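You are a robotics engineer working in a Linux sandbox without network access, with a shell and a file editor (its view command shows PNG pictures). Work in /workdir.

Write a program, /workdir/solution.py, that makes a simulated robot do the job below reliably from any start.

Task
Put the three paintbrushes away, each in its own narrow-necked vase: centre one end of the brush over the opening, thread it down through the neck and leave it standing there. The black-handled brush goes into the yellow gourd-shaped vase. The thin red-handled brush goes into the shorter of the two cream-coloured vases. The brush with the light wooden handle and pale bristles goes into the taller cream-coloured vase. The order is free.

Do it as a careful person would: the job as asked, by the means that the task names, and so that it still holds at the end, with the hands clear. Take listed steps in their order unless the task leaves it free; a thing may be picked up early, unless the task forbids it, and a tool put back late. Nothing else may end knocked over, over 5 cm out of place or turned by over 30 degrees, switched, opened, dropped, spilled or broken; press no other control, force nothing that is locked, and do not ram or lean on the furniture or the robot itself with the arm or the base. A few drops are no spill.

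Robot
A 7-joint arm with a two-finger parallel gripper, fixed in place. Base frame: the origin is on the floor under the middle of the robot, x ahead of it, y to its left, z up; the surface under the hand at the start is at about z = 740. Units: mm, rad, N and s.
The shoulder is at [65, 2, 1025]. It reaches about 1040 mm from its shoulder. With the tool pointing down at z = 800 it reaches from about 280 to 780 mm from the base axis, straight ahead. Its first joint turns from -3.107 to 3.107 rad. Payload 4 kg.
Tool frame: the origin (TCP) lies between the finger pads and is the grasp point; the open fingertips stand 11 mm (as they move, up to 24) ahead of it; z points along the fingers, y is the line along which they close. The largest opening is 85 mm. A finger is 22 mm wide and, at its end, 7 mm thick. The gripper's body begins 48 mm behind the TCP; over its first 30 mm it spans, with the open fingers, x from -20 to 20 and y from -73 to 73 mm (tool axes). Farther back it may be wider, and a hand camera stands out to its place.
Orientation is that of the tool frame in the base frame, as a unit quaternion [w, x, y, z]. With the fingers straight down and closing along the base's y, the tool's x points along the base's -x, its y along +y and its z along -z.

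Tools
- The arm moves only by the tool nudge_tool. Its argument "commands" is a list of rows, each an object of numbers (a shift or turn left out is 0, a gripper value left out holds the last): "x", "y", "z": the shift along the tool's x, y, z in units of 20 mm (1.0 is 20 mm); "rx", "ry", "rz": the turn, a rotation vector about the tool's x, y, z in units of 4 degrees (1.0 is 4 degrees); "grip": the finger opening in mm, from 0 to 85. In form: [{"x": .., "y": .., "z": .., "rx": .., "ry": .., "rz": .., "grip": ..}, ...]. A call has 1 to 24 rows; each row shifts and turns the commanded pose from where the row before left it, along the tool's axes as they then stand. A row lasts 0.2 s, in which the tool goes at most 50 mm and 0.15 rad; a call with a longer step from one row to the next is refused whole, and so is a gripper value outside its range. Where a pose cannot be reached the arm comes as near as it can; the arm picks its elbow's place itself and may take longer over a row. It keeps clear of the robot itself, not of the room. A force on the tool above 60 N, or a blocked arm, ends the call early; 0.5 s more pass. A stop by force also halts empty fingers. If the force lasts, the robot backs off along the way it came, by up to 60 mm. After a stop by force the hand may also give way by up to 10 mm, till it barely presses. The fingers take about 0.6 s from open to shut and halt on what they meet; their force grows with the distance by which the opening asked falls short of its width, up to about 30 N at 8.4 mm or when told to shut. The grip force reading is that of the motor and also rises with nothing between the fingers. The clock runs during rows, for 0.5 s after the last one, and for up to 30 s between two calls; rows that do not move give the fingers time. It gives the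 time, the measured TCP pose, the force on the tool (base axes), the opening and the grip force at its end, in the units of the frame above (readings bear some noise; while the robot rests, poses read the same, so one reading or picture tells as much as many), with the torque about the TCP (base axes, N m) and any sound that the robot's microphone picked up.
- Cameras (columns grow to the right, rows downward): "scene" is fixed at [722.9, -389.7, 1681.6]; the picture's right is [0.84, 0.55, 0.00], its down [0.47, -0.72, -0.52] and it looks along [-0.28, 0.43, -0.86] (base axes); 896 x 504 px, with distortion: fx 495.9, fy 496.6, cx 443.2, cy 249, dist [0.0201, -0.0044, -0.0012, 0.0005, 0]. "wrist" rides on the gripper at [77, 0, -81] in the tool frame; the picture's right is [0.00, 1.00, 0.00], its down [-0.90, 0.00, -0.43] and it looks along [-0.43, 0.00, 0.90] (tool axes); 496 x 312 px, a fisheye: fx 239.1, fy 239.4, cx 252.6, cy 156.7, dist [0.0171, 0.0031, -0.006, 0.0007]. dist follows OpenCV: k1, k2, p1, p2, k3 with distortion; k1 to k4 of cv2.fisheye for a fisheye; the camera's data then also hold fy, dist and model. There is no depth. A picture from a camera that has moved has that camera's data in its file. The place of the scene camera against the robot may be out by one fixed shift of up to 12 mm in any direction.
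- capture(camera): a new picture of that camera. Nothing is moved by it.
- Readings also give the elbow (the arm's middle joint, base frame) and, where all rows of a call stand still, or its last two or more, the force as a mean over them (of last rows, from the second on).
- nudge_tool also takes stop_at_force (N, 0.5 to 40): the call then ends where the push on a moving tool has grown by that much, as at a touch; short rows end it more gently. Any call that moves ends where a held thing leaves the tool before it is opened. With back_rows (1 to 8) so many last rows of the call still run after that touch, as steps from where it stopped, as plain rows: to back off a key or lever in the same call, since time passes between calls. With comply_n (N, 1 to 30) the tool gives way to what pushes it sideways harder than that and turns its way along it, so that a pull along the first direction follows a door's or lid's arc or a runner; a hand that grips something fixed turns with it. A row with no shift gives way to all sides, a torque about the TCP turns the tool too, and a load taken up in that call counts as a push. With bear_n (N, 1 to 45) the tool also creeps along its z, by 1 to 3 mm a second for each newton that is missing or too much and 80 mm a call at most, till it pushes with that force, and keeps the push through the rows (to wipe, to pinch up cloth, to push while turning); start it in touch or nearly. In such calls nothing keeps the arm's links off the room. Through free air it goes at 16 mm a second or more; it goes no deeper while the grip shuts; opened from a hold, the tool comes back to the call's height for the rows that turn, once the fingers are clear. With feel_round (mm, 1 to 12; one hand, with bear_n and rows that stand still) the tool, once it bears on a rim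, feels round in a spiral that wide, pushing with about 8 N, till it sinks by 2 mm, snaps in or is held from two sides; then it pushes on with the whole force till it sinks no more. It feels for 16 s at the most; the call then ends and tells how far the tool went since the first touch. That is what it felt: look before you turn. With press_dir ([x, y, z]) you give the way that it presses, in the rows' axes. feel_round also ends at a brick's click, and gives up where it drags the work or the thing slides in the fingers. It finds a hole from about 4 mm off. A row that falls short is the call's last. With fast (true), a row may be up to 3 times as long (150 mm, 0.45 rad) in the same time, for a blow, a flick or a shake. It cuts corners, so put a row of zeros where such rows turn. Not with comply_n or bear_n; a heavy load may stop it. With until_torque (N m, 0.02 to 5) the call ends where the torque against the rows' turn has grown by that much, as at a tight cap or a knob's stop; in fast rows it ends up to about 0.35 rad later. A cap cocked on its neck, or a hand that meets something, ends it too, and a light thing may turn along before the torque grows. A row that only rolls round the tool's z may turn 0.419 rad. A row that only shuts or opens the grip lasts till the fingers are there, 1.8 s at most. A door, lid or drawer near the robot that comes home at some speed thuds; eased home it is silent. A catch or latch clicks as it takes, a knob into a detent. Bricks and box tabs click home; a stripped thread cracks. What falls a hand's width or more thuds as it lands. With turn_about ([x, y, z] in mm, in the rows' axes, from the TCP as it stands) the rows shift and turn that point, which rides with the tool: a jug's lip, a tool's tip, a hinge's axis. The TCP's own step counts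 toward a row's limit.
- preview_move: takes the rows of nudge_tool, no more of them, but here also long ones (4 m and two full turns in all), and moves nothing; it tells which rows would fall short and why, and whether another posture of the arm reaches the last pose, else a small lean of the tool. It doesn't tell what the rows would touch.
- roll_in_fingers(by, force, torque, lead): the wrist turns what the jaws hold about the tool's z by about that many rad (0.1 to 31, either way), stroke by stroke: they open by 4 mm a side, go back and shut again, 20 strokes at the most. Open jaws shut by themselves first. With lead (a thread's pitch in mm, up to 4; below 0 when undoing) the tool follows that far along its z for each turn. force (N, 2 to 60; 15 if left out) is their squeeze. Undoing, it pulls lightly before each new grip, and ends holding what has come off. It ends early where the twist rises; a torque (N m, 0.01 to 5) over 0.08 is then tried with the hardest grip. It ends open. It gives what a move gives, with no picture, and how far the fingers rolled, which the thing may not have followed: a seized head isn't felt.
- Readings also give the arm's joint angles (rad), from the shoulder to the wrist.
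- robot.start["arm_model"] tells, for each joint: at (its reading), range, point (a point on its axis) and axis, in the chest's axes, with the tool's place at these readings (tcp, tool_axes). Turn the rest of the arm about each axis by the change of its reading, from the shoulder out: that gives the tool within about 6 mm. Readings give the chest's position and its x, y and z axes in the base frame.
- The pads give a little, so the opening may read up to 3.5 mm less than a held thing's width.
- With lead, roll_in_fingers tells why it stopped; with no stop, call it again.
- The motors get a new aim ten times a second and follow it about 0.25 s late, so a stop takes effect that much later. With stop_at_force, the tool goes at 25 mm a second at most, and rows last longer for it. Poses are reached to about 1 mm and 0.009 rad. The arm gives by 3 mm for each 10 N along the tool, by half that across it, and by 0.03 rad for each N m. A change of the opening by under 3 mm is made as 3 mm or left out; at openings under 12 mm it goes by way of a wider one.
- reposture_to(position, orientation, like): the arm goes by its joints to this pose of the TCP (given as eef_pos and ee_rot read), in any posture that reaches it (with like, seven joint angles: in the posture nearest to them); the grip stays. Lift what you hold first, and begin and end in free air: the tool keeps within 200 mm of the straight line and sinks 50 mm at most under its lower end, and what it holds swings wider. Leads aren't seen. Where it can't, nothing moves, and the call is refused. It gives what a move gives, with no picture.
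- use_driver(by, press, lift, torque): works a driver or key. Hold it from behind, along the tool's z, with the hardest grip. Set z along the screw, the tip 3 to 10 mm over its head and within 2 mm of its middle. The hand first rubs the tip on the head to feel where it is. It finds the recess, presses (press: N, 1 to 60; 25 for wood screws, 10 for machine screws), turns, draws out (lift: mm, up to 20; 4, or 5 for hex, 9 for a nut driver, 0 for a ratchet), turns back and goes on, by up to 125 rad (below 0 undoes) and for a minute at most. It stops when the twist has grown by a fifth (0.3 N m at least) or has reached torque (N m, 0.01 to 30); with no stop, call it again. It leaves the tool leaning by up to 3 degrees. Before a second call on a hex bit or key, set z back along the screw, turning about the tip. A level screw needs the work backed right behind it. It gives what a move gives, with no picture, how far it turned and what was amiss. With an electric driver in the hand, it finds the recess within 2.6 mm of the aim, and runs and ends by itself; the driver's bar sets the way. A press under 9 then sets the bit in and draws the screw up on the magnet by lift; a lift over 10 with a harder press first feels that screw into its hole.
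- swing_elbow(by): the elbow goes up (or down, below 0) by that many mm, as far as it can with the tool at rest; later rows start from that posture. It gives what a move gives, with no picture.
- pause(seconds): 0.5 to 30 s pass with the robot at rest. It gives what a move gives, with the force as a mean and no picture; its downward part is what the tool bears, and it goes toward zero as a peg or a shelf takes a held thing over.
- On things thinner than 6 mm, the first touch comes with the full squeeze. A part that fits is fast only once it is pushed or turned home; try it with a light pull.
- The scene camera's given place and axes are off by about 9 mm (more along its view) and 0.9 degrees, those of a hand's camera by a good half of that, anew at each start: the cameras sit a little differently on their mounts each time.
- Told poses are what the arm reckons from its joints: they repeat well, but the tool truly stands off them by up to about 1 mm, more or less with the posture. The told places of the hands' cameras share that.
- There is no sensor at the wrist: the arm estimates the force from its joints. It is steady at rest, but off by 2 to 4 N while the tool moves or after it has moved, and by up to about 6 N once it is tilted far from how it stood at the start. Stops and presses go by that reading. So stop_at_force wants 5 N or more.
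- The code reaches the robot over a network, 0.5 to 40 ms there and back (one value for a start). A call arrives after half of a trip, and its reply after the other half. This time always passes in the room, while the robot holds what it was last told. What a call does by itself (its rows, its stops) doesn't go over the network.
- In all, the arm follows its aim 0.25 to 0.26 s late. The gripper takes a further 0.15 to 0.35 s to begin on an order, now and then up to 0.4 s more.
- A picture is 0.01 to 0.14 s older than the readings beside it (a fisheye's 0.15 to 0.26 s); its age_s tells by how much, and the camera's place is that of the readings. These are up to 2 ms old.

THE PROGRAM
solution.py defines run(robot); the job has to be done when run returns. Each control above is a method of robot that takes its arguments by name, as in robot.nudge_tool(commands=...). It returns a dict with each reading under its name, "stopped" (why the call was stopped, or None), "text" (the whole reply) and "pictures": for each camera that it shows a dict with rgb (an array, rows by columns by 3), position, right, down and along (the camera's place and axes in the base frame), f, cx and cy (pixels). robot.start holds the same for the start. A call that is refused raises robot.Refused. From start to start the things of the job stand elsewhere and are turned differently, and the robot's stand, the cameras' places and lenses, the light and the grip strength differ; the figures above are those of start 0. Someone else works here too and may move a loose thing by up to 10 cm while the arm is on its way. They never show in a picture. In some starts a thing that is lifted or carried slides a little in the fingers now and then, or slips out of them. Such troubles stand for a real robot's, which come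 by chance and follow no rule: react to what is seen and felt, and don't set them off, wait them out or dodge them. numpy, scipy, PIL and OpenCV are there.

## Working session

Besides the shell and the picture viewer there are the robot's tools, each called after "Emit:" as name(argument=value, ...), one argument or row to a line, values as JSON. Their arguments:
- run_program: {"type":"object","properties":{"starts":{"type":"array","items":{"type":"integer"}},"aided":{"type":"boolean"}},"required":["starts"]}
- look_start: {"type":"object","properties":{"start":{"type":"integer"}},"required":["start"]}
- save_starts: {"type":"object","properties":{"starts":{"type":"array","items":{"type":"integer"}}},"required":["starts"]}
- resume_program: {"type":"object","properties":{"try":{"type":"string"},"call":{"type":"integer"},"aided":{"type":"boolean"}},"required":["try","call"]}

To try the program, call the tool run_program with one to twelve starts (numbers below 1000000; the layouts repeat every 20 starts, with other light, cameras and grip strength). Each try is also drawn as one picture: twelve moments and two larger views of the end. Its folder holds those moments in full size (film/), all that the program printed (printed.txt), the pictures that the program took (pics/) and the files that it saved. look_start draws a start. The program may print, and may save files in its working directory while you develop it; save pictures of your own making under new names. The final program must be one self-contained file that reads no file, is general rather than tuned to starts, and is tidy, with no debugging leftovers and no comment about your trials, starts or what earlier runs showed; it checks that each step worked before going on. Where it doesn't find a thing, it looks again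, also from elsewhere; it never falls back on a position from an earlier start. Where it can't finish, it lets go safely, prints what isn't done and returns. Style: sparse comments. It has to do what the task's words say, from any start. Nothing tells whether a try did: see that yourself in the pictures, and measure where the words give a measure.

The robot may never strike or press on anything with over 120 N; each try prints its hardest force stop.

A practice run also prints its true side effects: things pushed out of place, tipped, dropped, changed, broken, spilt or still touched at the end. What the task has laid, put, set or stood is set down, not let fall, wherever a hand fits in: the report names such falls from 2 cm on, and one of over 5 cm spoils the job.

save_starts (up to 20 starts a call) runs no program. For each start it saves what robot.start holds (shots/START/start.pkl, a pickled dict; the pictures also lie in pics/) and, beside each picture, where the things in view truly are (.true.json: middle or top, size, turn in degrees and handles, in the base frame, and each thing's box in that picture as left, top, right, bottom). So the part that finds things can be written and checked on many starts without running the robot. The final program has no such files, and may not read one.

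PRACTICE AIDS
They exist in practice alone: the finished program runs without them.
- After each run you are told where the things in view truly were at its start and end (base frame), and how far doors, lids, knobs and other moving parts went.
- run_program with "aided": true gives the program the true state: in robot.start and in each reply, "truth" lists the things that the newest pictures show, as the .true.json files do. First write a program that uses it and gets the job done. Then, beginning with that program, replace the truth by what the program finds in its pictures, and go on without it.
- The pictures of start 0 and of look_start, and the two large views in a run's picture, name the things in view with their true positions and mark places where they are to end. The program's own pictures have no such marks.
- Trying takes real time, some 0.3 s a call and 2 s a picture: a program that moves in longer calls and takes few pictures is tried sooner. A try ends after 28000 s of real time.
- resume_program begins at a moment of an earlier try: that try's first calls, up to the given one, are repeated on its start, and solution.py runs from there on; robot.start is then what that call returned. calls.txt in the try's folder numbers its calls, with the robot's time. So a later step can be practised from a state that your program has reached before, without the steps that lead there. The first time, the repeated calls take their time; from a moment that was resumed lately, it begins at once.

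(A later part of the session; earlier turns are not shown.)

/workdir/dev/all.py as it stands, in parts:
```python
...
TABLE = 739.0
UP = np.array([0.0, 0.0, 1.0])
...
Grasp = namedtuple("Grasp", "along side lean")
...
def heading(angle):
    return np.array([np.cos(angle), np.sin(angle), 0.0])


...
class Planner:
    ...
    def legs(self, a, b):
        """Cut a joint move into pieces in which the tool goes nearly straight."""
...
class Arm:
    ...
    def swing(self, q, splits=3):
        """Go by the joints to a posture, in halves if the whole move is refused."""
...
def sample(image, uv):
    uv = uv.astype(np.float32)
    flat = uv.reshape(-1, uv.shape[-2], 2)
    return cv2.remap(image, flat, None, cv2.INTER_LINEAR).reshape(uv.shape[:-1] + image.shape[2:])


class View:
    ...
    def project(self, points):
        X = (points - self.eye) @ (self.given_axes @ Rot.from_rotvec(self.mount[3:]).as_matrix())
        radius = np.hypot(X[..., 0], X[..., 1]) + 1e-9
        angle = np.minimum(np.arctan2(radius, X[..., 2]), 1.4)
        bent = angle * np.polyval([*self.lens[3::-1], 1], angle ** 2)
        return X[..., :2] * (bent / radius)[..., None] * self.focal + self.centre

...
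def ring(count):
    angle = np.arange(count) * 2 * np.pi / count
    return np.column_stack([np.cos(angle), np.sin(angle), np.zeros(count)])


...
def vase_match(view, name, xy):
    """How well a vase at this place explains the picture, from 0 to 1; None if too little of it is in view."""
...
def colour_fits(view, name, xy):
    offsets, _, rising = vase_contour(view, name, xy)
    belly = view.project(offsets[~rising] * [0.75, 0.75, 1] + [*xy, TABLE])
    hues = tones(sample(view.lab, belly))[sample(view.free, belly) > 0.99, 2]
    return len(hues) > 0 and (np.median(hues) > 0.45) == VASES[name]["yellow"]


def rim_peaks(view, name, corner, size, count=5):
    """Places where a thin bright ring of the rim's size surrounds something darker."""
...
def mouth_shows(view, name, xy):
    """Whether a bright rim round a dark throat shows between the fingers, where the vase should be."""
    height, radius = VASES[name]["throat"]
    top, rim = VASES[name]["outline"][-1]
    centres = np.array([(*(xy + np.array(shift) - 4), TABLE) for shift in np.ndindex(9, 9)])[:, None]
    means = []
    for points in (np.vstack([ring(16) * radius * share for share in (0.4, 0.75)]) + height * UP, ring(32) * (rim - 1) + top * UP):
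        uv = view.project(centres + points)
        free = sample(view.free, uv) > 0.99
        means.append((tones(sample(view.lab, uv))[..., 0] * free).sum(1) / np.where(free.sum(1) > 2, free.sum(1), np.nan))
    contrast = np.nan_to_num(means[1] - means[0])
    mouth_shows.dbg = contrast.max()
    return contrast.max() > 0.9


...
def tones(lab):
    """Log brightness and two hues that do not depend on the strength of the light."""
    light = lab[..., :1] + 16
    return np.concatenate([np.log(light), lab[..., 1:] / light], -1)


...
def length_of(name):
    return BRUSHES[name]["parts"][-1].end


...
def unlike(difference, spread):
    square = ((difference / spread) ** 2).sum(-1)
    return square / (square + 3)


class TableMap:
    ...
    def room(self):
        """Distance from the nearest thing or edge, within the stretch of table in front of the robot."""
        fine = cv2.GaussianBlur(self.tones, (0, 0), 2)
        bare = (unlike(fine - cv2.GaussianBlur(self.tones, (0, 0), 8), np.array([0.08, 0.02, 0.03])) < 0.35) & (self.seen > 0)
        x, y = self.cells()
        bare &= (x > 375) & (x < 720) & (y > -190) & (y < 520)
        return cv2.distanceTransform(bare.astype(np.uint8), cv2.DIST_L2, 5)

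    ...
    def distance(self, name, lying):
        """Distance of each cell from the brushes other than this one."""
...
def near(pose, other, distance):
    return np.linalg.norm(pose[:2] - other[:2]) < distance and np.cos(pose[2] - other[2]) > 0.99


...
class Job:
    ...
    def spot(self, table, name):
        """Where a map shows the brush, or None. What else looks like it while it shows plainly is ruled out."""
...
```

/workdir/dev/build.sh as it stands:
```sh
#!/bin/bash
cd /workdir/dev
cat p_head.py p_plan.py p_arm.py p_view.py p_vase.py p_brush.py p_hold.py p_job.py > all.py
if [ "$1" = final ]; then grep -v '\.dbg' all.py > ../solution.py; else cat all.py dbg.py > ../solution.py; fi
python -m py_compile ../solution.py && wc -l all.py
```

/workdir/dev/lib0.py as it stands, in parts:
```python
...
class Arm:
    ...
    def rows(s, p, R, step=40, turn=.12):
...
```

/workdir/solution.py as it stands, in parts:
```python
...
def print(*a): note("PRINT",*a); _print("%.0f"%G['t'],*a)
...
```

```bash
cd /workdir/dev; sed -n 745,1146p all.py
```

```text
def near(pose, other, distance):
    return np.linalg.norm(pose[:2] - other[:2]) < distance and np.cos(pose[2] - other[2]) > 0.99


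def head_grasps(name):
    """Grasps from which the brush can be threaded, the best first."""
    return [Grasp(BRUSHES[name]["grip"], 1, np.radians(lean)) for lean in (22, 17, 28)]


def other_grasps(name):
    """Sets of grasps that serve to move the brush, those near its balance point first."""
    return [[Grasp(length_of(name) * share, side, np.radians(lean)) for share in shares for side in (1, -1) for lean in leans]
            for shares in ((0.6,), (0.5, 0.7), (0.38, 0.8), (0.25, 0.88), (0.13,)) for leans in ((0, 12, -12), (25, -25))]


class Job:
    def __init__(self, robot):
        self.arm = Arm(robot)
        self.plan = self.arm.plan
        self.mount = np.zeros(6)
        self.vases, self.lying, self.filled, self.missed = {}, {}, set(), []
        self.unseen, self.decoys = Counter(), {name: [] for name in BRUSHES}
        self.tone = self.map = self.held = self.empty = None

    def picture(self):
        arm = self.arm
        arm.rest()
        picture = arm.robot.capture(camera="wrist")["pictures"]["wrist"]
        return View(picture, arm.p, arm.R, arm.width, self.mount, self.held.spheres() if self.held else ())

    def look(self, xy, height, yaws=YAWS, side=0.0):
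        """A picture from over a point of the table, or None if the hand cannot get there."""
        poses = [look_pose(np.array([*xy, TABLE]), height, yaw, side) for yaw in yaws]
        if self.arm.enter([[pose] for pose in poses if self.plan.hand_gap(*pose) > 15]) is None:
            return None
        return self.picture()

    def inspect(self, xy, height, side=0.0):
        """Look at a place, and follow up any vase in view that is not where it was."""
        view = self.look(xy, height, side=side)
        for name, place in list(self.vases.items()) if view else ():
            match = vase_match(view, name, place)
            if match is not None and match < 0.3 and self.unseen[name] < 4:
                self.seek_vase(name)
        return view

    def survey(self, stations):
        return [view for x, y, yaw in stations if (view := self.look((x, y), 450, yaw + np.array([0, 0.3, -0.3])))]

    def note_vase(self, name, xy):
        outline = OUTLINES[name]
        if name in self.filled:
            top, end = outline[-1, 0], next(length_of(b) for b in BRUSHES if BRUSHES[b]["vase"] == name) + 10
            outline = np.vstack([outline, [(h, 20 + (h - top) / 4) for h in np.arange(top + 4, end, 4)]])
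        self.vases[name], self.plan.obstacles[name], self.unseen[name] = xy, (xy, outline), 0
        self.plan.far_side = max(self.plan.far_side, xy[0] + 50)

    def get_bearings(self):
        """Find the vases, the camera's true mount and the brushes."""
        views = []
        for stations in (STATIONS, OTHER_STATIONS):
            views += self.survey(stations)
            spots = {name: spots for name in VASES if (spots := spot_vase(views, name, CORNER, SIZE))}
            for name, xy in (calibrate(spots, self.mount) if spots else {}).items():
                if sum((vase_match(view, name, xy) or 0) > 0.45 for view in views) >= 2:
                    self.note_vase(name, xy)
            if len(self.vases) == len(VASES):
                break
        else:
            print("Not all vases were found.")
        if not views:
            raise Setback("the table could not be looked at")
        self.tone = table_tone(views)
        self.find_brushes(views)

    def find_brushes(self, views):
        self.map, self.lying = TableMap(views, CORNER, SIZE, self.tone, self.plan.obstacles), {}
        for name in self.left():
            if (pose := self.spot(self.map, name)) is not None:
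                self.lying[name] = pose

    def spot(self, table, name):
        """Where a map shows the brush, or None. What else looks like it while it shows plainly is ruled out."""
        least, guesses = BRUSHES[name]["least"], table.find(name, self.lying)
        for score, pose in guesses:
            if score > least + 0.12:
                self.decoys[name] += [other for _, other in guesses if np.linalg.norm(other[:2] - pose[:2]) > 100]
                return pose
            if score > least and not any(near(pose, other, 25) for other in self.decoys[name]):
                return pose
        return None

    def left(self):
        return [name for name in BRUSHES if BRUSHES[name]["vase"] not in self.filled]

    def locate(self, name):
        """See a brush from above; if it is not where it was, look from the sides, then all over the table."""
        for stations in ((), STATIONS, OTHER_STATIONS):
            if views := self.survey(stations):
                self.find_brushes(views)
            last, views = self.lying.pop(name, None), []
            for side in () if last is None else (0, 0.5, -0.5):
                views += filter(None, [self.inspect(last[:2], 330, side)])
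                if views:
                    pose = self.spot(TableMap(views, last[:2] - 230, (460, 460), self.tone, self.plan.obstacles), name)
                    if pose is not None and (side < 0 or near(pose, last, 12)):
                        self.lying[name], self.plan.far_side = pose, max(self.plan.far_side, min(pose[0] + 80, 800))
                        return True
        return False

    def seek_vase(self, name):
        """Find a vase again that is not where it was."""
        xy, views = self.vases[name], []
        for side in (0.4, -0.4, 0.2, -0.2):
            views += filter(None, [self.look(xy, 470, side=side)])
            spots = spot_vase(views, name, xy - 160, np.array([320, 320]))
            if len(spots) >= 2:
                place = fit_vases([(view, name) for view, _ in spots], {name: spots[0][1]}, (4, 3, 2))[name]
                if max(vase_match(view, name, place) or 0 for view, _ in spots) > 0.42:
                    return self.note_vase(name, place)
        self.unseen[name] += 1

    def face(self, name):
        """A picture that shows the vase where it is known to be."""
        for side in (0.3, -0.3, 0.2, -0.2):
            view = self.inspect(self.vases[name], 450, side)
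            if view and (vase_match(view, name, self.vases[name]) or 0) > 0.35:
                self.note_vase(name, fit_vases([(view, name)], {name: self.vases[name]}, (4, 2))[name])
                return view
        raise Setback(f"the {name} was not found")

    def pick_paths(self, name, pose, grasps, margin):
        """The grasps that keep the hand clear, each with its path down to the table."""
        options = []
        for grasp in grasps:
            p, R = hand_pose(name, pose, grasp)
            path = [(p + UP * height, R) for height in (190, 130, 90, 60, 30, 0)]
            if min(self.plan.hand_gap(*step) for step in path) > margin:
                options.append((grasp, path))
        return options

    def hover(self, name):
        """Go over the brush, ready for the best grasp that can be made and has not failed twice; gives it."""
        pose = self.lying[name]
        missed = np.array([grasp.along for other, grasp, _ in self.missed if near(pose, other, 12)])
        choices = [([grasp], 8) for grasp in head_grasps(name)]
        choices += [(grasps, margin) for grasps in other_grasps(name) for margin in (20, 6)]
        for grasps, margin in choices + [(grasps, 0) for grasps in other_grasps(name)]:
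            options = self.pick_paths(name, pose, [g for g in grasps if np.sum(abs(missed - g.along) < 18) < 2], margin)
            index = self.arm.enter([path for _, path in options])
            if index is not None:
                return options[index][0]
        raise Setback("the hand cannot get at it")

    def pick(self, name, grasp):
        """Take up the brush over which the hand hovers."""
        arm, pose = self.arm, self.lying[name]
        p, R = hand_pose(name, pose, grasp)
        places, openings = zip(*BRUSHES[name]["openings"].items())
        width = max(openings)
        # The opening tells where along the brush the fingers are; on its side it gives another, the same each time.
        expected = [np.interp(grasp.along, places, openings)] + [opening for other, _, opening in self.missed if near(pose, other, 12)]
        self.missed.append((pose, grasp, 0))
        arm.grip(width + 18)
        arm.line(p + UP * 110, R)
        if not arm.lower(p + UP * 25, 5, 12):
            raise Setback("the hand did not get down to it")
        arm.line(p + UP * 5, R, step=4, stop_at_force=8)
        touched = not arm.line(p - UP * 5, step=0.8, stop_at_force=6) and arm.p[2] > p[2] - 3
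        if arm.p[2] > p[2] + 3:
            raise Setback("the fingers met something above the table")
        arm.line(arm.p + UP * 1.2 if touched else p)
        held = Held(name, pose, grasp, arm.p, arm.R)
        arm.grip(0)
        self.missed[-1] = pose, grasp, arm.width
        if not 3.3 < arm.width < width + 2 or abs(np.array(expected) - arm.width).min() > 0.5:
            arm.grip(max(arm.width + 8, width + 18))
            raise Setback("the fingers did not shut on it")
        self.missed.clear()
        self.held, arm.holding, self.plan.load = held, True, held.spheres(0.12)
        self.lift(pose, p, R)

    def lift(self, pose, p, R):
        """Lift the held brush; if it lay near an edge, bring it in over the table where there is room."""
        inward = np.append(np.maximum(INNER - pose[:2], 0), 0)
        self.arm.line(p + UP * 20, step=8)
        for height in (40, 120) if inward.any() else ():
            low = p + UP * height
            path = np.vstack([np.linspace(low, low + inward, 10), np.linspace(low, p + UP * 190, 10) + inward])
            if self.plan.hand_gap(path, R).min() > 15:
                self.arm.line(low, R)
                self.arm.line(low + inward, R)
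                p = p + inward
                break
        self.arm.line(p + UP * 190, R)

    def let_go(self, width):
        self.held, self.arm.holding, self.plan.load = None, False, np.zeros((0, 4))
        self.arm.grip(width)

    def free_spots(self, name):
        """Poses on bare table, the roomiest first."""
        room = np.minimum(self.map.room(), self.map.distance(name, self.lying))
        poses = np.array([(x, y, yaw) for x in range(440, 620, 30) for y in range(-100, 440, 30) for yaw in np.arange(12) * np.pi / 6])
        ways = np.column_stack([np.cos(poses[:, 2]), np.sin(poses[:, 2])])
        points = poses[:, None, :2] + np.linspace(-0.5, 0.5, 21)[:, None] * length_of(name) * ways[:, None]
        least = sample(room, (points - CORNER)[..., ::-1]).min(1)
        return [poses[i] for i in np.argsort(-least) if least[i] > 15]

    def laying_paths(self):
        """Ways to lay the held brush where it can be taken by its head, as (pose, path)."""
        name, load, options = self.held.name, self.plan.load, []
        self.plan.load = np.zeros((0, 4))
        for pose in self.free_spots(name):
            again = self.pick_paths(name, pose, head_grasps(name)[:1], 25)
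            down = self.pick_paths(name, pose, [self.held.grasp], 25) if again else []
            if down and self.plan.postures([again[0][1]], self.arm.q):
                options.append((pose, down[0][1]))
                if len(options) == 12:
                    break
        self.plan.load = load
        return options

    def lay_down(self):
        """Lay the held brush on bare table, or else where it came from."""
        arm, name = self.arm, self.held.name
        options = self.laying_paths()
        if options:
            known = dict(self.vases)
            self.inspect(np.mean([pose[:2] for pose, _ in options], 0), 450)
            if any(self.vases[vase] is not xy for vase, xy in known.items()):
                options = self.laying_paths()
        index = arm.enter([path for _, path in options])
        if index is None:
            p, R = hand_pose(name, self.lying[name], self.held.grasp)
            if arm.enter([[(p + UP * height, R) for height in (190, 90, 0)]]) is None:
                raise Setback("no place to lay it down was reached")
        else:
            self.lying[name], (p, R) = options[index][0], options[index][1][-1]
        arm.line(p + UP * 30, R)
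        arm.lower(p + UP * 1.5, 2, 8)
        self.let_go(arm.width + 14)
        arm.line(arm.p + UP * 130)

    def mouth(self, vase):
        return np.array([*self.vases[vase], TABLE + OUTLINES[vase][-1, 0]])

    def depth(self, vase):
        """How far under the rim the tip goes: to the floor, or till the fingers are just over the rim."""
        return min(OUTLINES[vase][-1, 0] - 6, self.held.grasp.along - 20)

    def line_up(self, vase):
        """Pass over the vase with the brush upright and see how it hangs; gives the hand's yaw and the last picture."""
        arm, held, mouth = self.arm, self.held, self.mouth(vase)
        for _ in range(4):
            options = []
            for yaw in np.radians(np.arange(0, 360, 15)):
                sweep = [held.upright(mouth + 35 * UP - back * heading(yaw), yaw) for back in SWEEP]
                down = [held.upright(mouth - depth * UP, yaw) for depth in np.linspace(0, self.depth(vase), 4)]
                p, R = down[-1]
                away = [(p - 50 * R[:, 2] + height * UP, R) for height in (20, 150)]
                if min(self.plan.hand_gap(*step, vase) for step in sweep + down + away[1:]) > 8:
                    options.append((yaw, sweep + down + away))
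            index = arm.enter([path for _, path in options])
            if index is None:
                raise Setback(f"the hand cannot get over the {vase}")
            (yaw, path), views = options[index], []
            for step in path[:len(SWEEP)]:
                arm.line(*step)
                views.append(self.picture())
            way = held.find_tip(views)
            if way is None:
                # A fresh grip sets it straight again.
                self.unseen[held.name] += 1
                if self.unseen[held.name] < 3:
                    held.tries = TRIES
                    raise Setback("its tip does not show")
                way = held.first_way
            swung, held.way = np.linalg.norm(way - held.way), way
            self.plan.load = held.spheres(0.12)
            if swung < 0.07:
                return yaw, views[-1]
        raise Setback("it could not be lined up")

    def thread(self, vase):
        """Lower the held brush through the neck, let it go and see that it stands there."""
        arm, name = self.arm, self.held.name
        self.held.tries += 1
        if self.held.tries > 1:
            self.empty = self.face(vase)
        try:
            self.insert(vase)
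        except Setback as setback:
            if arm.holding:
                raise
            print(f"{name}: {setback}")
        arm.holding = False
        arm.grip(arm.width + 8)
        self.let_go(60)
        self.lying[name] = np.array([*arm.p[:2], 0])
        self.filled.add(vase)
        self.note_vase(vase, self.vases[vase])
        arm.line(arm.p - 50 * arm.R[:, 2] + 20 * UP, step=10)
        arm.line(arm.p + 130 * UP)
        if arm.enter([[(self.empty.p, self.empty.R)]]) is None:
            print(f"{name}: the {vase} could not be looked at again")
        elif mouth_change(vase, self.empty, self.picture(), self.vases[vase]) < 0.055:
            self.filled.remove(vase)
            raise Setback(f"it does not show in the {vase}")
        del self.lying[name]

    def insert(self, vase):
        """Centre the tip over the mouth and go down; come up again if that fails."""
        yaw, lined_up = self.line_up(vase)
        over, R = self.held.upright(self.mouth(vase) + 30 * UP, yaw)
        for _ in range(2):
            self.arm.line(over, R)
        try:
            self.descend(vase, over, lined_up)
        except Setback:
            if self.arm.holding:
                self.arm.line(over, R, step=10)
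            raise

    def descend(self, vase, over, lined_up):
        """Go down from 30 mm over the rim, with a look as soon as the tip is in."""
        arm, held = self.arm, self.held
        entered = arm.lower(over - 35 * UP, 5, 8)
        view = self.picture()
        if not mouth_shows(view, vase, self.vases[vase]):
            raise Setback(f"the {vase} is not under it")
        if held.tries < TRIES and held.slid(lined_up, view):
            raise Setback("it slid in the fingers")
        goal = over - (30 + self.depth(vase)) * UP
        if entered and arm.lower((arm.p + goal) / 2, 5, 8):
            arm.lower(goal, 5, 8)
        if arm.p[2] > goal[2] + 22:
            raise Setback("it did not go down the neck")

    def rise(self):
        low = self.plan.lowest(self.arm.p, self.arm.R)
        if low < TABLE + 130:
            self.arm.line(self.arm.p + UP * (TABLE + 130 - low), step=15)

    def put_away(self, name):
        """Try till the brush is in its vase or cannot be found; it does not stay in the hand."""
        vase = BRUSHES[name]["vase"]
        for to_go in range(16, 0, -1):
            hopeless = to_go <= 2 or self.unseen[vase] >= 4
            try:
                self.rise()
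                if self.held is None:
                    if hopeless:
                        return
                    self.arm.grip(85)
                    self.empty = self.face(vase)
                    if not self.locate(name):
                        return
                    self.pick(name, self.hover(name))
                if self.held.grasp in head_grasps(name) and self.held.tries < TRIES and not hopeless:
                    return self.thread(vase)
                self.lay_down()
            except Setback as setback:
                print(f"{name}: {setback}")
                if self.held and not self.arm.holding:
                    self.lying[name] = np.array([*self.arm.p[:2], 0])
                    self.let_go(40)

    def crowding(self, name):
        if name not in self.lying:
            return np.inf
        return self.plan.hand_gap(*hand_pose(name, self.lying[name], head_grasps(name)[0]))

    def work(self):
        self.get_bearings()
        for _ in range(2):
            for name in sorted(self.left(), key=self.crowding):
                if BRUSHES[name]["vase"] in self.vases:
                    self.put_away(name)
                if self.held:
                    raise Setback(f"the {name} could not be put down")

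    def finish(self):
        """Set down what is still held, right under the hand, and draw the hand back."""
        if self.held:
            self.arm.holding = False
            self.arm.lower(np.append(self.arm.p[:2], TABLE + 26), 5, 8)
            self.let_go(self.arm.width + 14)
        self.rise()


def run(robot):
    job = Job(robot)
    for step in (job.work, job.finish):
        try:
            step()
        except (Setback, robot.Refused) as trouble:
            print(f"Stopped: {trouble}")
    for name in job.left():
        print(f"Not done: the {name} is not in the {BRUSHES[name]['vase']}.")
```

```bash
cd /workdir/dev; ./build.sh final; cd ..; grep -n "dbg\|truth\|open(\|pickle" solution.py; awk '{ if (length($0)>130) print FILENAME": "FNR": "length($0) }' solution.py; python -m pyflakes solution.py 2>&1 | head; python -m pycodestyle --max-line-length=140 solution.py 2>&1 | head; grep -h route runs/015_start*/notes.txt | awk '{print $3}' | sort | uniq -c
```

```text
1146 all.py
solution.py: 518: 131
solution.py: 696: 135
solution.py: 905: 135
solution.py: 947: 135
python3.13: No module named pyflakes
python3.13: No module named pycodestyle
     53 20
```

```bash
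cd /workdir; awk '{ if (length($0)>120) print FNR": "$0 }' solution.py; python - <<'E'
import ast,re
src=open('/workdir/solution.py').read()
t=ast.parse(src)
defs=[n.name for n in ast.walk(t) if isinstance(n,(ast.FunctionDef,ast.ClassDef))]
for d in set(defs):
    if len(re.findall(r'\b'+d+r'\b',src))<2: print('unused',d)
for n in t.body:
    if isinstance(n,ast.Assign):
        for x in ast.walk(n.targets[0]):
            if isinstance(x,ast.Name) and len(re.findall(r'\b'+x.id+r'\b',src))<2: print('unused const',x.id)
# unused locals
for f in ast.walk(t):
    if isinstance(f,ast.FunctionDef):
        st={n.id for n in ast.walk(f) if isinstance(n,ast.Name) and isinstance(n.ctx,ast.Store)}|{a.arg for a in f.args.args}
        ld={n.id for n in ast.walk(f) if isinstance(n,ast.Name) and isinstance(n.ctx,ast.Load)}
        u=st-ld-{'_','self'}
        if u: print(f.name,u)
E
```

```text
19:         (0, 21.5), (15, 34.3), (35, 37.7), (55, 32.6), (68, 27.8), (82, 34.6), (98, 35.6), (118, 26), (135, 16.3), (152, 17.4)]),
155:         centres = np.concatenate([points[:, a, None] * (1 - t) + points[:, b, None] * t for a, b in ((1, 3), (3, 5))], 1)
186:             weak = 4 * np.maximum(0.4 - slack, 0) + 2 * np.maximum(0.6 - q[:, 3], 0) + 2 * np.maximum(0.4 - np.abs(q[:, 5]), 0)
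270:             rows.append(dict(zip(("x", "y", "z", "rx", "ry", "rz"), map(float, [*shift, *np.degrees(turn) / count / 4]))))
299:         return route is not None and all(self.swing(leg) for waypoint in route for leg in self.plan.legs(self.q, waypoint))
348:         links = [(x, y, z) for x in (-20, 20) for y, z in ((half + 2, -14 - back), (half + 30, -14 - back), (76, -60), (12, -60))]
487:     spots = [(vase_match(view, name, xy) or 0, view, xy) for view in views for xy in rim_peaks(view, name, corner, size)]
488:     spots = sorted((spot for spot in spots if spot[0] > 0.25 and colour_fits(spot[1], name, spot[2])), key=lambda spot: spot[0])
518:     for points in (np.vstack([ring(16) * radius * share for share in (0.4, 0.75)]) + height * UP, ring(32) * (rim - 1) + top * UP):
521:         means.append((tones(sample(view.lab, uv))[..., 0] * free).sum(1) / np.where(free.sum(1) > 2, free.sum(1), np.nan))
533:     old, new = (tones(sample(view.lab, view.project(points + [*place, 0]))) for view, place in ((before, xy), (after, now)))
621:         peaks = np.argwhere((blob == cv2.dilate(blob, np.ones((9, 9)))) & (blob > 0.03) & (self.distance(name, lying) > 12))
636:         bare = (unlike(fine - cv2.GaussianBlur(self.tones, (0, 0), 8), np.array([0.08, 0.02, 0.03])) < 0.35) & (self.seen > 0)
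674:         self.pinch = ([*pose[:2], TABLE + 5] + heading(pose[2]) * (grasp.along - length_of(name) / 2) - p) @ R * [1, 0, 1]
689:         R = np.column_stack([-UP, heading(yaw), np.cross(-UP, heading(yaw))]) @ [self.way, forward, np.cross(self.way, forward)]
696:         angle, skew = (a.ravel() for a in np.meshgrid(self.grasp.lean + np.radians(np.arange(-16, 32, 0.4)), np.arange(-8, 9) * 0.003))
715:                 inner, outer = sample(change, uv + side * np.maximum(half - 2, 0)[..., None] * [1, 0]), sample(beside, flank)
755:     return [[Grasp(length_of(name) * share, side, np.radians(lean)) for share in shares for side in (1, -1) for lean in leans]
756:             for shares in ((0.6,), (0.5, 0.7), (0.38, 0.8), (0.25, 0.88), (0.13,)) for leans in ((0, 12, -12), (25, -25))]
905:         expected = [np.interp(grasp.along, places, openings)] + [opening for other, _, opening in self.missed if near(pose, other, 12)]
947:         poses = np.array([(x, y, yaw) for x in range(440, 620, 30) for y in range(-100, 440, 30) for yaw in np.arange(12) * np.pi / 6])
unused run
```

```bash
cd /workdir/dev; mkdir -p old10; cp p_*.py all.py old10/; cat > tidy.py <<'E'
import glob
reps = [
("""        (0, 21.5), (15, 34.3), (35, 37.7), (55, 32.6), (68, 27.8), (82, 34.6), (98, 35.6), (118, 26), (135, 16.3), (152, 17.4)]),
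""","""        (0, 21.5), (15, 34.3), (35, 37.7), (55, 32.6), (68, 27.8), (82, 34.6), (98, 35.6), (118, 26), (135, 16.3),
        (152, 17.4)]),
"""),
("""        centres = np.concatenate([points[:, a, None] * (1 - t) + points[:, b, None] * t for a, b in ((1, 3), (3, 5))], 1)
""","""        centres = np.hstack([points[:, a, None] * (1 - t) + points[:, b, None] * t for a, b in ((1, 3), (3, 5))])
"""),
("""            weak = 4 * np.maximum(0.4 - slack, 0) + 2 * np.maximum(0.6 - q[:, 3], 0) + 2 * np.maximum(0.4 - np.abs(q[:, 5]), 0)
""","""            weak = [4, 2, 2] @ np.maximum([0.4 - slack, 0.6 - q[:, 3], 0.4 - np.abs(q[:, 5])], 0)
"""),
("""            rows.append(dict(zip(("x", "y", "z", "rx", "ry", "rz"), map(float, [*shift, *np.degrees(turn) / count / 4]))))
""","""            values = [*shift, *np.degrees(turn) / count / 4]
            rows.append(dict(zip(("x", "y", "z", "rx", "ry", "rz"), map(float, values))))
"""),
("""        return route is not None and all(self.swing(leg) for waypoint in route for leg in self.plan.legs(self.q, waypoint))
""","""        return route is not None and all(self.swing(leg) for stop in route for leg in self.plan.legs(self.q, stop))
"""),
("""        links = [(x, y, z) for x in (-20, 20) for y, z in ((half + 2, -14 - back), (half + 30, -14 - back), (76, -60), (12, -60))]
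""","""        links = [(x, y, z) for x in (-20, 20)
                 for y, z in ((half + 2, -14 - back), (half + 30, -14 - back), (76, -60), (12, -60))]
"""),
("""    spots = [(vase_match(view, name, xy) or 0, view, xy) for view in views for xy in rim_peaks(view, name, corner, size)]
    spots = sorted((spot for spot in spots if spot[0] > 0.25 and colour_fits(spot[1], name, spot[2])), key=lambda spot: spot[0])
""","""    spots = [(match, view, xy) for view in views for xy in rim_peaks(view, name, corner, size)
             if (match := vase_match(view, name, xy) or 0) > 0.25 and colour_fits(view, name, xy)]
    spots.sort(key=lambda spot: spot[0])
"""),
("""    means = []
    for points in (np.vstack([ring(16) * radius * share for share in (0.4, 0.75)]) + height * UP, ring(32) * (rim - 1) + top * UP):
""","""    throat, means = np.vstack([ring(16) * radius * share for share in (0.4, 0.75)]) + height * UP, []
    for points in (throat, ring(32) * (rim - 1) + top * UP):
"""),
("""        means.append((tones(sample(view.lab, uv))[..., 0] * free).sum(1) / np.where(free.sum(1) > 2, free.sum(1), np.nan))
""","""        light = tones(sample(view.lab, uv))[..., 0]
        means.append((light * free).sum(1) / np.where(free.sum(1) > 2, free.sum(1), np.nan))
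"""),
("""    old, new = (tones(sample(view.lab, view.project(points + [*place, 0]))) for view, place in ((before, xy), (after, now)))
""","""    old, new = (tones(sample(view.lab, view.project(points + [*at, 0]))) for view, at in ((before, xy), (after, now)))
"""),
("""        peaks = np.argwhere((blob == cv2.dilate(blob, np.ones((9, 9)))) & (blob > 0.03) & (self.distance(name, lying) > 12))
""","""        tops = (blob == cv2.dilate(blob, np.ones((9, 9)))) & (blob > 0.03)
        peaks = np.argwhere(tops & (self.distance(name, lying) > 12))
"""),
("""        fine = cv2.GaussianBlur(self.tones, (0, 0), 2)
        bare = (unlike(fine - cv2.GaussianBlur(self.tones, (0, 0), 8), np.array([0.08, 0.02, 0.03])) < 0.35) & (self.seen > 0)
""","""        detail = cv2.GaussianBlur(self.tones, (0, 0), 2) - cv2.GaussianBlur(self.tones, (0, 0), 8)
        bare = (unlike(detail, np.array([0.08, 0.02, 0.03])) < 0.35) & (self.seen > 0)
"""),
("""        self.pinch = ([*pose[:2], TABLE + 5] + heading(pose[2]) * (grasp.along - length_of(name) / 2) - p) @ R * [1, 0, 1]
""","""        pinch = [*pose[:2], TABLE + 5] + heading(pose[2]) * (grasp.along - length_of(name) / 2)
        self.pinch = (pinch - p) @ R * [1, 0, 1]
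"""),
("""        R = np.column_stack([-UP, heading(yaw), np.cross(-UP, heading(yaw))]) @ [self.way, forward, np.cross(self.way, forward)]
""","""        hanging = np.column_stack([-UP, heading(yaw), np.cross(-UP, heading(yaw))])
        R = hanging @ [self.way, forward, np.cross(self.way, forward)]
"""),
("""        angle, skew = (a.ravel() for a in np.meshgrid(self.grasp.lean + np.radians(np.arange(-16, 32, 0.4)), np.arange(-8, 9) * 0.003))
""","""        angles, skews = self.grasp.lean + np.radians(np.arange(-16, 32, 0.4)), np.arange(-8, 9) * 0.003
        angle, skew = (a.ravel() for a in np.meshgrid(angles, skews))
"""),
("""                inner, outer = sample(change, uv + side * np.maximum(half - 2, 0)[..., None] * [1, 0]), sample(beside, flank)
""","""                inner = sample(change, uv + side * np.maximum(half - 2, 0)[..., None] * [1, 0])
                outer = sample(beside, flank)
"""),
("""    return [[Grasp(length_of(name) * share, side, np.radians(lean)) for share in shares for side in (1, -1) for lean in leans]
            for shares in ((0.6,), (0.5, 0.7), (0.38, 0.8), (0.25, 0.88), (0.13,)) for leans in ((0, 12, -12), (25, -25))]
""","""    return [[Grasp(length_of(name) * share, side, np.radians(lean))
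             for share in shares for side in (1, -1) for lean in leans]
            for shares in ((0.6,), (0.5, 0.7), (0.38, 0.8), (0.25, 0.88), (0.13,))
            for leans in ((0, 12, -12), (25, -25))]
"""),
("""        expected = [np.interp(grasp.along, places, openings)] + [opening for other, _, opening in self.missed if near(pose, other, 12)]
""","""        expected = [np.interp(grasp.along, places, openings)]
        expected += [opening for other, _, opening in self.missed if near(pose, other, 12)]
"""),
("""        poses = np.array([(x, y, yaw) for x in range(440, 620, 30) for y in range(-100, 440, 30) for yaw in np.arange(12) * np.pi / 6])
""","""        poses = np.array([(x, y, yaw) for x in range(440, 620, 30) for y in range(-100, 440, 30)
                          for yaw in np.arange(12) * np.pi / 6])
"""),
]
files={f:open(f).read() for f in glob.glob('p_*.py')}
for a,b in reps:
    hit=[f for f in files if a in files[f]]
    assert len(hit)==1,(a,hit)
    files[hit[0]]=files[hit[0]].replace(a,b)
for f,s in files.items(): open(f,'w').write(s)
E
python tidy.py && ./build.sh final; awk '{ if (length($0)>120) print FNR": "$0 }' ../solution.py; grep -c dbg ../solution.py; cat t1.py | head -30; ls
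```

```text
1160 all.py
0
exec(open('all.py').read()); exec(open('data2.py').read())
import sys
if not os.path.exists('sweeps2.pkl') or len(sys.argv)>1:
    S=[]
    for run in runs('007*')+runs('008*')+runs('01*'):
        L=[l for l in pickle.load(open(f'/workdir/runs/{run}/log2.pkl','rb')) if l['tag'].endswith('line_up')]
        for i in range(0,len(L)-3,4):
            if L[i+3]['time']-L[i]['time']<12: S.append((run,L[i:i+4]))
    pickle.dump(S,open('sweeps2.pkl','wb'))
S=pickle.load(open('sweeps2.pkl','rb'))
def mkv(l):
    pic=dict(l['pic']); pic['rgb']=cv2.imdecode(pic['rgb'],1)
    h=Held.__new__(Held); h.__dict__.update(l['held']); h.grasp=Grasp(*h.grasp); h.first_way=np.array([-np.cos(h.grasp.lean),0,np.sin(h.grasp.lean)])
    v=View(pic,l['p'],l['R'],l['width'],l['mount'],h.spheres()); v.rgb=pic['rgb']; v.held=h; v.l=l; return v
ang=lambda w:np.degrees(np.arcsin(w[2]))
R={}
for run,L in S:
    V=[mkv(l) for l in L]; h=V[-1].held; t=L[-1]['truth'].get(h.name)
    if not t: continue
    r=h.find_tip(V); true=ang(h.way)+t['tilt']-90; odd=abs(V[-1].width-max(BRUSHES[h.name]['openings'].values()))>.5
    if not odd: R.setdefault(h.name,[]).append((ang(h.dbg[1])-true,h.dbg[0],h.dbg[2],r is None))
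    if odd or r is None or abs(ang(r)-true)>2.2: print(run,h.name,'t%.0f w%.1f'%(L[-1]['time'],V[-1].width),'found %.1f true %.1f was %.1f'%(ang(h.dbg[1]),true,ang(h.way)),'score %.1f clear %.2f'%(h.dbg[0],h.dbg[2]),r is None and 'NONE' or '',getattr(h,'dbg3',np.zeros(0)).round(0))
for n,r in R.items():
    r=np.array(r); ok=r[:,3]==0; print(n,len(r),ok.sum(),'err',r[ok,0].mean().round(2),r[ok,0].std().round(2),'scores',np.sort(r[:,1])[:5],'clear',np.sort(r[:,2])[:6])
all.py
base.py
build.sh
cam.py
data.py
data2.py
dbg.py
e1.py
e2.py
e3.py
e4.py
kin.py
lib0.py
maps.pkl
mapsB.pkl
mined.pkl
mined0.pkl
mounts.pkl
o0.txt
o1.txt
old10
old7
old8
old9
p_arm.py
p_brush.py
p_head.py
p_hold.py
p_job.py
p_plan.py
p_vase.py
p_view.py
pairs.pkl
parts.pkl
show.py
sol_008.py
strips.pkl
sw.py
sweeps2.pkl
t1.py
t10.py
t11.py
t12.py
t13.py
t14.py
t2.py
t3.py
t4.py
t5.py
t6.py
t7.py
t8.py
t9.py
t_feas.py
tidy.py
truthlib.py
u1.py
u2.py
u3.py
v1.py
v2.py
v3.py
v4.py
v5.py
v6.py
v7.py
v8.py
w1.py
w2.py
w3.py
w4.py
w5.py
w6.py
w7.py
w8.py
w9.py
x.png
x1.py
x2.py
y1.py
y10.py
y11.py
y2.py
y3.py
y4.py
y5.py
y6.py
y7.py
y8.py
y9.py
```

Emit:
run_program(
  starts=[99,100,101,102,103,104,105,106,107,108,109,110],
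)

```text
start 99: the program ran to its end; ended at 345 s after 219 calls; force stops 0; side effects: none; picture: runs/016_start99/film.png
truly, at the start (base frame, mm): black engobe brush middle [470.0, 48.0, 746.0], turned -131.0 degrees; gourd vase middle [456.0, 225.0, 815.0], turned 0.0 degrees; slatted pine stand middle [2027.0, -815.0, 617.0], turned -90.0 degrees; art brush middle [357.0, 92.0, 744.0], turned 98.0 degrees; bone-dry bud vase middle [537.0, -156.0, 797.0], turned 21.0 degrees; slip brush middle [375.0, 495.0, 746.0], turned -111.0 degrees; oatmeal glazed vase middle [703.0, 251.0, 815.0], turned 67.0 degrees
truly, at the end (base frame, mm): black engobe brush middle [453.0, 228.0, 840.0], turned 132.0 degrees; gourd vase middle [456.0, 225.0, 815.0], turned 0.0 degrees; slatted pine stand middle [2027.0, -815.0, 617.0], turned -90.0 degrees; art brush middle [547.0, -153.0, 858.0], turned 25.0 degrees; bone-dry bud vase middle [537.0, -156.0, 797.0], turned 21.0 degrees; slip brush middle [699.0, 242.0, 846.0], turned -117.0 degrees; oatmeal glazed vase middle [703.0, 251.0, 815.0], turned 67.0 degrees; wire scoring tool middle [623.0, 409.0, 746.0], turned -86.0 degrees; wooden spoon middle [662.0, 550.0, 747.0], turned -89.0 degrees; large clay slab middle [778.0, 455.0, 756.0], turned -85.0 degrees
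black brush: the fingers did not shut on it
black brush: the fingers did not shut on it

start 100: the program ran to its end; ended at 394 s after 253 calls; force stops 0; side effects: none; picture: runs/016_start100/film.png
truly, at the start (base frame, mm): black engobe brush middle [479.0, 369.0, 746.0], turned 70.0 degrees; gourd vase middle [633.0, 104.0, 815.0], turned -32.0 degrees; slatted pine stand middle [2077.0, -815.0, 617.0], turned -90.0 degrees; art brush middle [693.0, -97.0, 744.0], turned 43.0 degrees; bone-dry bud vase middle [528.0, -152.0, 797.0], turned 154.0 degrees; slip brush middle [566.0, 394.0, 746.0], turned 85.0 degrees; oatmeal glazed vase middle [663.0, 259.0, 815.0], turned 86.0 degrees
truly, at the end (base frame, mm): black engobe brush middle [635.0, 108.0, 840.0], turned 54.0 degrees; gourd vase middle [633.0, 104.0, 815.0], turned -32.0 degrees; slatted pine stand middle [2077.0, -815.0, 617.0], turned -90.0 degrees; art brush middle [524.0, -163.0, 858.0], turned -107.0 degrees; bone-dry bud vase middle [528.0, -152.0, 797.0], turned 154.0 degrees; slip brush middle [669.0, 255.0, 846.0], turned -41.0 degrees; oatmeal glazed vase middle [663.0, 259.0, 815.0], turned 86.0 degrees

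start 101: the program ran to its end; ended at 386 s after 237 calls; force stops 0; side effects: none; picture: runs/016_start101/film.png
truly, at the start (base frame, mm): black engobe brush middle [455.0, 180.0, 746.0], turned 3.0 degrees; gourd vase middle [705.0, -5.0, 815.0], turned -154.0 degrees; slatted pine stand middle [2027.0, -815.0, 617.0], turned -90.0 degrees; art brush middle [488.0, 40.0, 744.0], turned 45.0 degrees; bone-dry bud vase middle [388.0, -152.0, 797.0], turned 88.0 degrees; slip brush middle [486.0, 576.0, 746.0], turned 127.0 degrees; oatmeal glazed vase middle [707.0, 274.0, 815.0], turned -145.0 degrees
truly, at the end (base frame, mm): black engobe brush middle [703.0, -1.0, 841.0], turned 99.0 degrees; gourd vase middle [705.0, -5.0, 815.0], turned -154.0 degrees; slatted pine stand middle [2027.0, -815.0, 617.0], turned -90.0 degrees; art brush middle [378.0, -159.0, 857.0], turned -154.0 degrees; bone-dry bud vase middle [388.0, -152.0, 797.0], turned 88.0 degrees; slip brush middle [705.0, 264.0, 846.0], turned -93.0 degrees; oatmeal glazed vase middle [707.0, 274.0, 815.0], turned -145.0 degrees; wire scoring tool middle [623.0, 409.0, 746.0], turned -86.0 degrees; wooden spoon middle [662.0, 550.0, 747.0], turned -89.0 degrees; large clay slab middle [778.0, 455.0, 756.0], turned -85.0 degrees
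black brush: the fingers did not shut on it

start 102: the program ran to its end; ended at 302 s after 190 calls; force stops 0; side effects: none; picture: runs/016_start102/film.png
truly, at the start (base frame, mm): black engobe brush middle [473.0, 279.0, 746.0], turned -168.0 degrees; gourd vase middle [566.0, 181.0, 815.0], turned -46.0 degrees; slatted pine stand middle [2027.0, -865.0, 617.0], turned -90.0 degrees; art brush middle [341.0, -98.0, 744.0], turned -86.0 degrees; bone-dry bud vase middle [642.0, -209.0, 797.0], turned 121.0 degrees; slip brush middle [496.0, 449.0, 746.0], turned -128.0 degrees; oatmeal glazed vase middle [518.0, 66.0, 815.0], turned 172.0 degrees
truly, at the end (base frame, mm): black engobe brush middle [568.0, 177.0, 840.0], turned -83.0 degrees; gourd vase middle [566.0, 181.0, 815.0], turned -46.0 degrees; slatted pine stand middle [2027.0, -865.0, 617.0], turned -90.0 degrees; art brush middle [632.0, -212.0, 855.0], turned -159.0 degrees; bone-dry bud vase middle [642.0, -209.0, 797.0], turned 121.0 degrees; slip brush middle [525.0, 64.0, 846.0], turned -21.0 degrees; oatmeal glazed vase middle [518.0, 66.0, 815.0], turned 172.0 degrees
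wooden brush: the fingers did not shut on it

start 103: the program ran to its end; ended at 303 s after 194 calls; force stops 0; side effects: none; picture: runs/016_start103/film.png
truly, at the start (base frame, mm): black engobe brush middle [424.0, 97.0, 746.0], turned 166.0 degrees; gourd vase middle [633.0, 26.0, 815.0], turned 32.0 degrees; slatted pine stand middle [1977.0, -815.0, 617.0], turned -90.0 degrees; art brush middle [428.0, -67.0, 744.0], turned -70.0 degrees; bone-dry bud vase middle [613.0, -174.0, 797.0], turned 134.0 degrees; slip brush middle [453.0, 272.0, 746.0], turned 124.0 degrees; oatmeal glazed vase middle [590.0, 195.0, 815.0], turned 152.0 degrees
truly, at the end (base frame, mm): black engobe brush middle [638.0, 26.0, 840.0], turned -23.0 degrees; gourd vase middle [633.0, 26.0, 815.0], turned 32.0 degrees; slatted pine stand middle [1977.0, -815.0, 617.0], turned -90.0 degrees; art brush middle [618.0, -164.0, 858.0], turned 68.0 degrees; bone-dry bud vase middle [613.0, -174.0, 797.0], turned 134.0 degrees; slip brush middle [598.0, 194.0, 846.0], turned -20.0 degrees; oatmeal glazed vase middle [590.0, 195.0, 815.0], turned 152.0 degrees; slip jar middle [829.0, 33.0, 806.0], turned -92.0 degrees; wire scoring tool middle [573.0, 409.0, 746.0], turned -86.0 degrees

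start 104: the program ran to its end; ended at 349 s after 238 calls; force stops 0; side effects: none; picture: runs/016_start104/film.png
truly, at the start (base frame, mm): black engobe brush middle [467.0, 80.0, 746.0], turned -90.0 degrees; gourd vase middle [562.0, 54.0, 815.0], turned 19.0 degrees; slatted pine stand middle [2027.0, -815.0, 617.0], turned -90.0 degrees; art brush middle [509.0, -72.0, 744.0], turned -12.0 degrees; bone-dry bud vase middle [691.0, -124.0, 798.0], turned -156.0 degrees; slip brush middle [461.0, 355.0, 746.0], turned -29.0 degrees; oatmeal glazed vase middle [692.0, 193.0, 815.0], turned -55.0 degrees
truly, at the end (base frame, mm): black engobe brush middle [563.0, 49.0, 840.0], turned -80.0 degrees; gourd vase middle [562.0, 54.0, 815.0], turned 19.0 degrees; slatted pine stand middle [2027.0, -815.0, 617.0], turned -90.0 degrees; art brush middle [683.0, -133.0, 858.0], turned -133.0 degrees; bone-dry bud vase middle [691.0, -124.0, 798.0], turned -156.0 degrees; slip brush middle [685.0, 200.0, 846.0], turned 133.0 degrees; oatmeal glazed vase middle [692.0, 193.0, 815.0], turned -55.0 degrees; wire scoring tool middle [623.0, 409.0, 746.0], turned -86.0 degrees; large clay slab middle [778.0, 455.0, 756.0], turned -85.0 degrees; wooden spoon middle [662.0, 550.0, 747.0], turned -89.0 degrees; small clay block middle [861.0, 462.0, 761.0], turned -98.0 degrees; plywood work board middle [812.0, 535.0, 744.0], turned -88.0 degrees
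black brush: the fingers did not shut on it
black brush: it slid in the fingers

start 105: the program ran to its end; ended at 341 s after 212 calls; force stops 0; side effects: none; picture: runs/016_start105/film.png
truly, at the start (base frame, mm): black engobe brush middle [497.0, 166.0, 746.0], turned -124.0 degrees; gourd vase middle [657.0, 80.0, 815.0], turned 144.0 degrees; slatted pine stand middle [2027.0, -765.0, 617.0], turned -90.0 degrees; art brush middle [514.0, -28.0, 744.0], turned 57.0 degrees; bone-dry bud vase middle [700.0, -134.0, 798.0], turned -171.0 degrees; slip brush middle [483.0, 554.0, 746.0], turned 163.0 degrees; oatmeal glazed vase middle [598.0, 323.0, 815.0], turned -99.0 degrees
truly, at the end (base frame, mm): black engobe brush middle [653.0, 77.0, 840.0], turned -165.0 degrees; gourd vase middle [657.0, 80.0, 815.0], turned 144.0 degrees; slatted pine stand middle [2027.0, -765.0, 617.0], turned -90.0 degrees; art brush middle [692.0, -143.0, 858.0], turned -139.0 degrees; bone-dry bud vase middle [700.0, -134.0, 798.0], turned -171.0 degrees; slip brush middle [604.0, 319.0, 846.0], turned -41.0 degrees; oatmeal glazed vase middle [598.0, 323.0, 815.0], turned -99.0 degrees; wire scoring tool middle [623.0, 459.0, 746.0], turned -86.0 degrees; wooden spoon middle [662.0, 600.0, 747.0], turned -89.0 degrees
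truly, parts that move: right table drawer slides from 0 (shut) to 320 (open) mm: 0 at the start, 0 to 0 on the way, 0 at the end
red brush: the fingers did not shut on it

start 106: the program ran to its end; ended at 334 s after 212 calls; force stops 0; side effects: none; picture: runs/016_start106/film.png
truly, at the start (base frame, mm): black engobe brush middle [612.0, 45.0, 746.0], turned 171.0 degrees; gourd vase middle [613.0, 163.0, 815.0], turned 13.0 degrees; slatted pine stand middle [2027.0, -815.0, 617.0], turned -90.0 degrees; art brush middle [644.0, -63.0, 744.0], turned 10.0 degrees; bone-dry bud vase middle [474.0, -178.0, 797.0], turned -160.0 degrees; slip brush middle [537.0, 581.0, 746.0], turned -70.0 degrees; oatmeal glazed vase middle [650.0, 270.0, 815.0], turned -90.0 degrees
truly, at the end (base frame, mm): black engobe brush middle [609.0, 165.0, 840.0], turned 159.0 degrees; gourd vase middle [613.0, 163.0, 815.0], turned 13.0 degrees; slatted pine stand middle [2027.0, -815.0, 617.0], turned -90.0 degrees; art brush middle [470.0, -189.0, 857.0], turned -110.0 degrees; bone-dry bud vase middle [474.0, -178.0, 797.0], turned -160.0 degrees; slip brush middle [643.0, 276.0, 846.0], turned 140.0 degrees; oatmeal glazed vase middle [650.0, 270.0, 815.0], turned -90.0 degrees; wire scoring tool middle [623.0, 409.0, 746.0], turned -86.0 degrees; wooden spoon middle [662.0, 550.0, 747.0], turned -89.0 degrees; large clay slab middle [778.0, 455.0, 756.0], turned -85.0 degrees; small clay block middle [861.0, 462.0, 761.0], turned -98.0 degrees; plywood work board middle [812.0, 535.0, 744.0], turned -88.0 degrees; clay lid middle [782.0, 605.0, 756.0], turned -90.0 degrees; clay knob middle [858.0, 550.0, 762.0], turned -90.0 degrees
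red brush: it slipped out of the fingers

start 107: the program ran to its end; ended at 330 s after 210 calls; force stops 0; side effects: none; picture: runs/016_start107/film.png
truly, at the start (base frame, mm): black engobe brush middle [450.0, 271.0, 746.0], turned 84.0 degrees; gourd vase middle [533.0, 235.0, 815.0], turned -133.0 degrees; slatted pine stand middle [2027.0, -765.0, 617.0], turned -90.0 degrees; art brush middle [483.0, 47.0, 744.0], turned 12.0 degrees; bone-dry bud vase middle [459.0, -93.0, 797.0], turned 158.0 degrees; slip brush middle [416.0, 543.0, 746.0], turned 82.0 degrees; oatmeal glazed vase middle [663.0, 152.0, 815.0], turned 16.0 degrees
truly, at the end (base frame, mm): black engobe brush middle [534.0, 230.0, 840.0], turned -79.0 degrees; gourd vase middle [533.0, 235.0, 815.0], turned -133.0 degrees; slatted pine stand middle [2027.0, -765.0, 617.0], turned -90.0 degrees; art brush middle [460.0, -81.0, 858.0], turned 82.0 degrees; bone-dry bud vase middle [459.0, -93.0, 797.0], turned 158.0 degrees; slip brush middle [666.0, 146.0, 846.0], turned -63.0 degrees; oatmeal glazed vase middle [663.0, 152.0, 815.0], turned 16.0 degrees
wooden brush: the fingers did not shut on it

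start 108: the program ran to its end; ended at 409 s after 272 calls; force stops 0; side effects: none; picture: runs/016_start108/film.png
truly, at the start (base frame, mm): black engobe brush middle [433.0, 39.0, 746.0], turned -138.0 degrees; gourd vase middle [590.0, -31.0, 815.0], turned 61.0 degrees; slatted pine stand middle [2027.0, -865.0, 617.0], turned -90.0 degrees; art brush middle [677.0, -194.0, 744.0], turned 122.0 degrees; bone-dry bud vase middle [549.0, -224.0, 797.0], turned 65.0 degrees; slip brush middle [550.0, 184.0, 746.0], turned -83.0 degrees; oatmeal glazed vase middle [442.0, 199.0, 815.0], turned -171.0 degrees
truly, at the end (base frame, mm): black engobe brush middle [587.0, -28.0, 840.0], turned 130.0 degrees; gourd vase middle [590.0, -31.0, 815.0], turned 61.0 degrees; art brush middle [549.0, -236.0, 857.0], turned -89.0 degrees; bone-dry bud vase middle [549.0, -224.0, 797.0], turned 65.0 degrees; slip brush middle [435.0, 206.0, 846.0], turned 133.0 degrees; oatmeal glazed vase middle [442.0, 199.0, 815.0], turned -171.0 degrees; slip jar middle [879.0, -17.0, 806.0], turned -92.0 degrees; wire scoring tool middle [623.0, 359.0, 746.0], turned -86.0 degrees
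wooden brush: the fingers met something above the table
black brush: it slipped out of the fingers

start 109: the program ran to its end; ended at 300 s after 187 calls; force stops 0; side effects: none; picture: runs/016_start109/film.png
truly, at the start (base frame, mm): black engobe brush middle [354.0, 1.0, 746.0], turned -78.0 degrees; gourd vase middle [656.0, 90.0, 815.0], turned 105.0 degrees; slatted pine stand middle [2027.0, -865.0, 617.0], turned -90.0 degrees; art brush middle [421.0, -217.0, 744.0], turned 33.0 degrees; bone-dry bud vase middle [589.0, -138.0, 797.0], turned 89.0 degrees; slip brush middle [487.0, 265.0, 746.0], turned 109.0 degrees; oatmeal glazed vase middle [538.0, 49.0, 815.0], turned -91.0 degrees
truly, at the end (base frame, mm): black engobe brush middle [653.0, 95.0, 840.0], turned 124.0 degrees; gourd vase middle [656.0, 90.0, 815.0], turned 105.0 degrees; slatted pine stand middle [2027.0, -865.0, 617.0], turned -90.0 degrees; art brush middle [600.0, -142.0, 858.0], turned -10.0 degrees; bone-dry bud vase middle [589.0, -138.0, 797.0], turned 89.0 degrees; slip brush middle [533.0, 40.0, 846.0], turned -111.0 degrees; oatmeal glazed vase middle [538.0, 49.0, 815.0], turned -91.0 degrees; wire scoring tool middle [623.0, 359.0, 746.0], turned -86.0 degrees
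red brush: the fingers did not shut on it

start 110: the program ran to its end; ended at 358 s after 228 calls; force stops 0; side effects: none; picture: runs/016_start110/film.png
truly, at the start (base frame, mm): black engobe brush middle [343.0, 200.0, 746.0], turned 61.0 degrees; gourd vase middle [545.0, 87.0, 815.0], turned 148.0 degrees; slatted pine stand middle [1977.0, -815.0, 617.0], turned -90.0 degrees; art brush middle [390.0, -124.0, 744.0], turned 41.0 degrees; bone-dry bud vase middle [645.0, -168.0, 798.0], turned -77.0 degrees; slip brush middle [326.0, 548.0, 746.0], turned -77.0 degrees; oatmeal glazed vase middle [459.0, 235.0, 815.0], turned -102.0 degrees
truly, at the end (base frame, mm): black engobe brush middle [541.0, 89.0, 840.0], turned 155.0 degrees; gourd vase middle [545.0, 87.0, 815.0], turned 148.0 degrees; art brush middle [636.0, -176.0, 859.0], turned -140.0 degrees; bone-dry bud vase middle [645.0, -168.0, 798.0], turned -77.0 degrees; slip brush middle [452.0, 241.0, 846.0], turned 136.0 degrees; oatmeal glazed vase middle [459.0, 235.0, 815.0], turned -102.0 degrees; wire scoring tool middle [573.0, 409.0, 746.0], turned -86.0 degrees
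black brush: the fingers met something above the table
black brush: the fingers did not shut on it
black brush: it slipped out of the fingers
```

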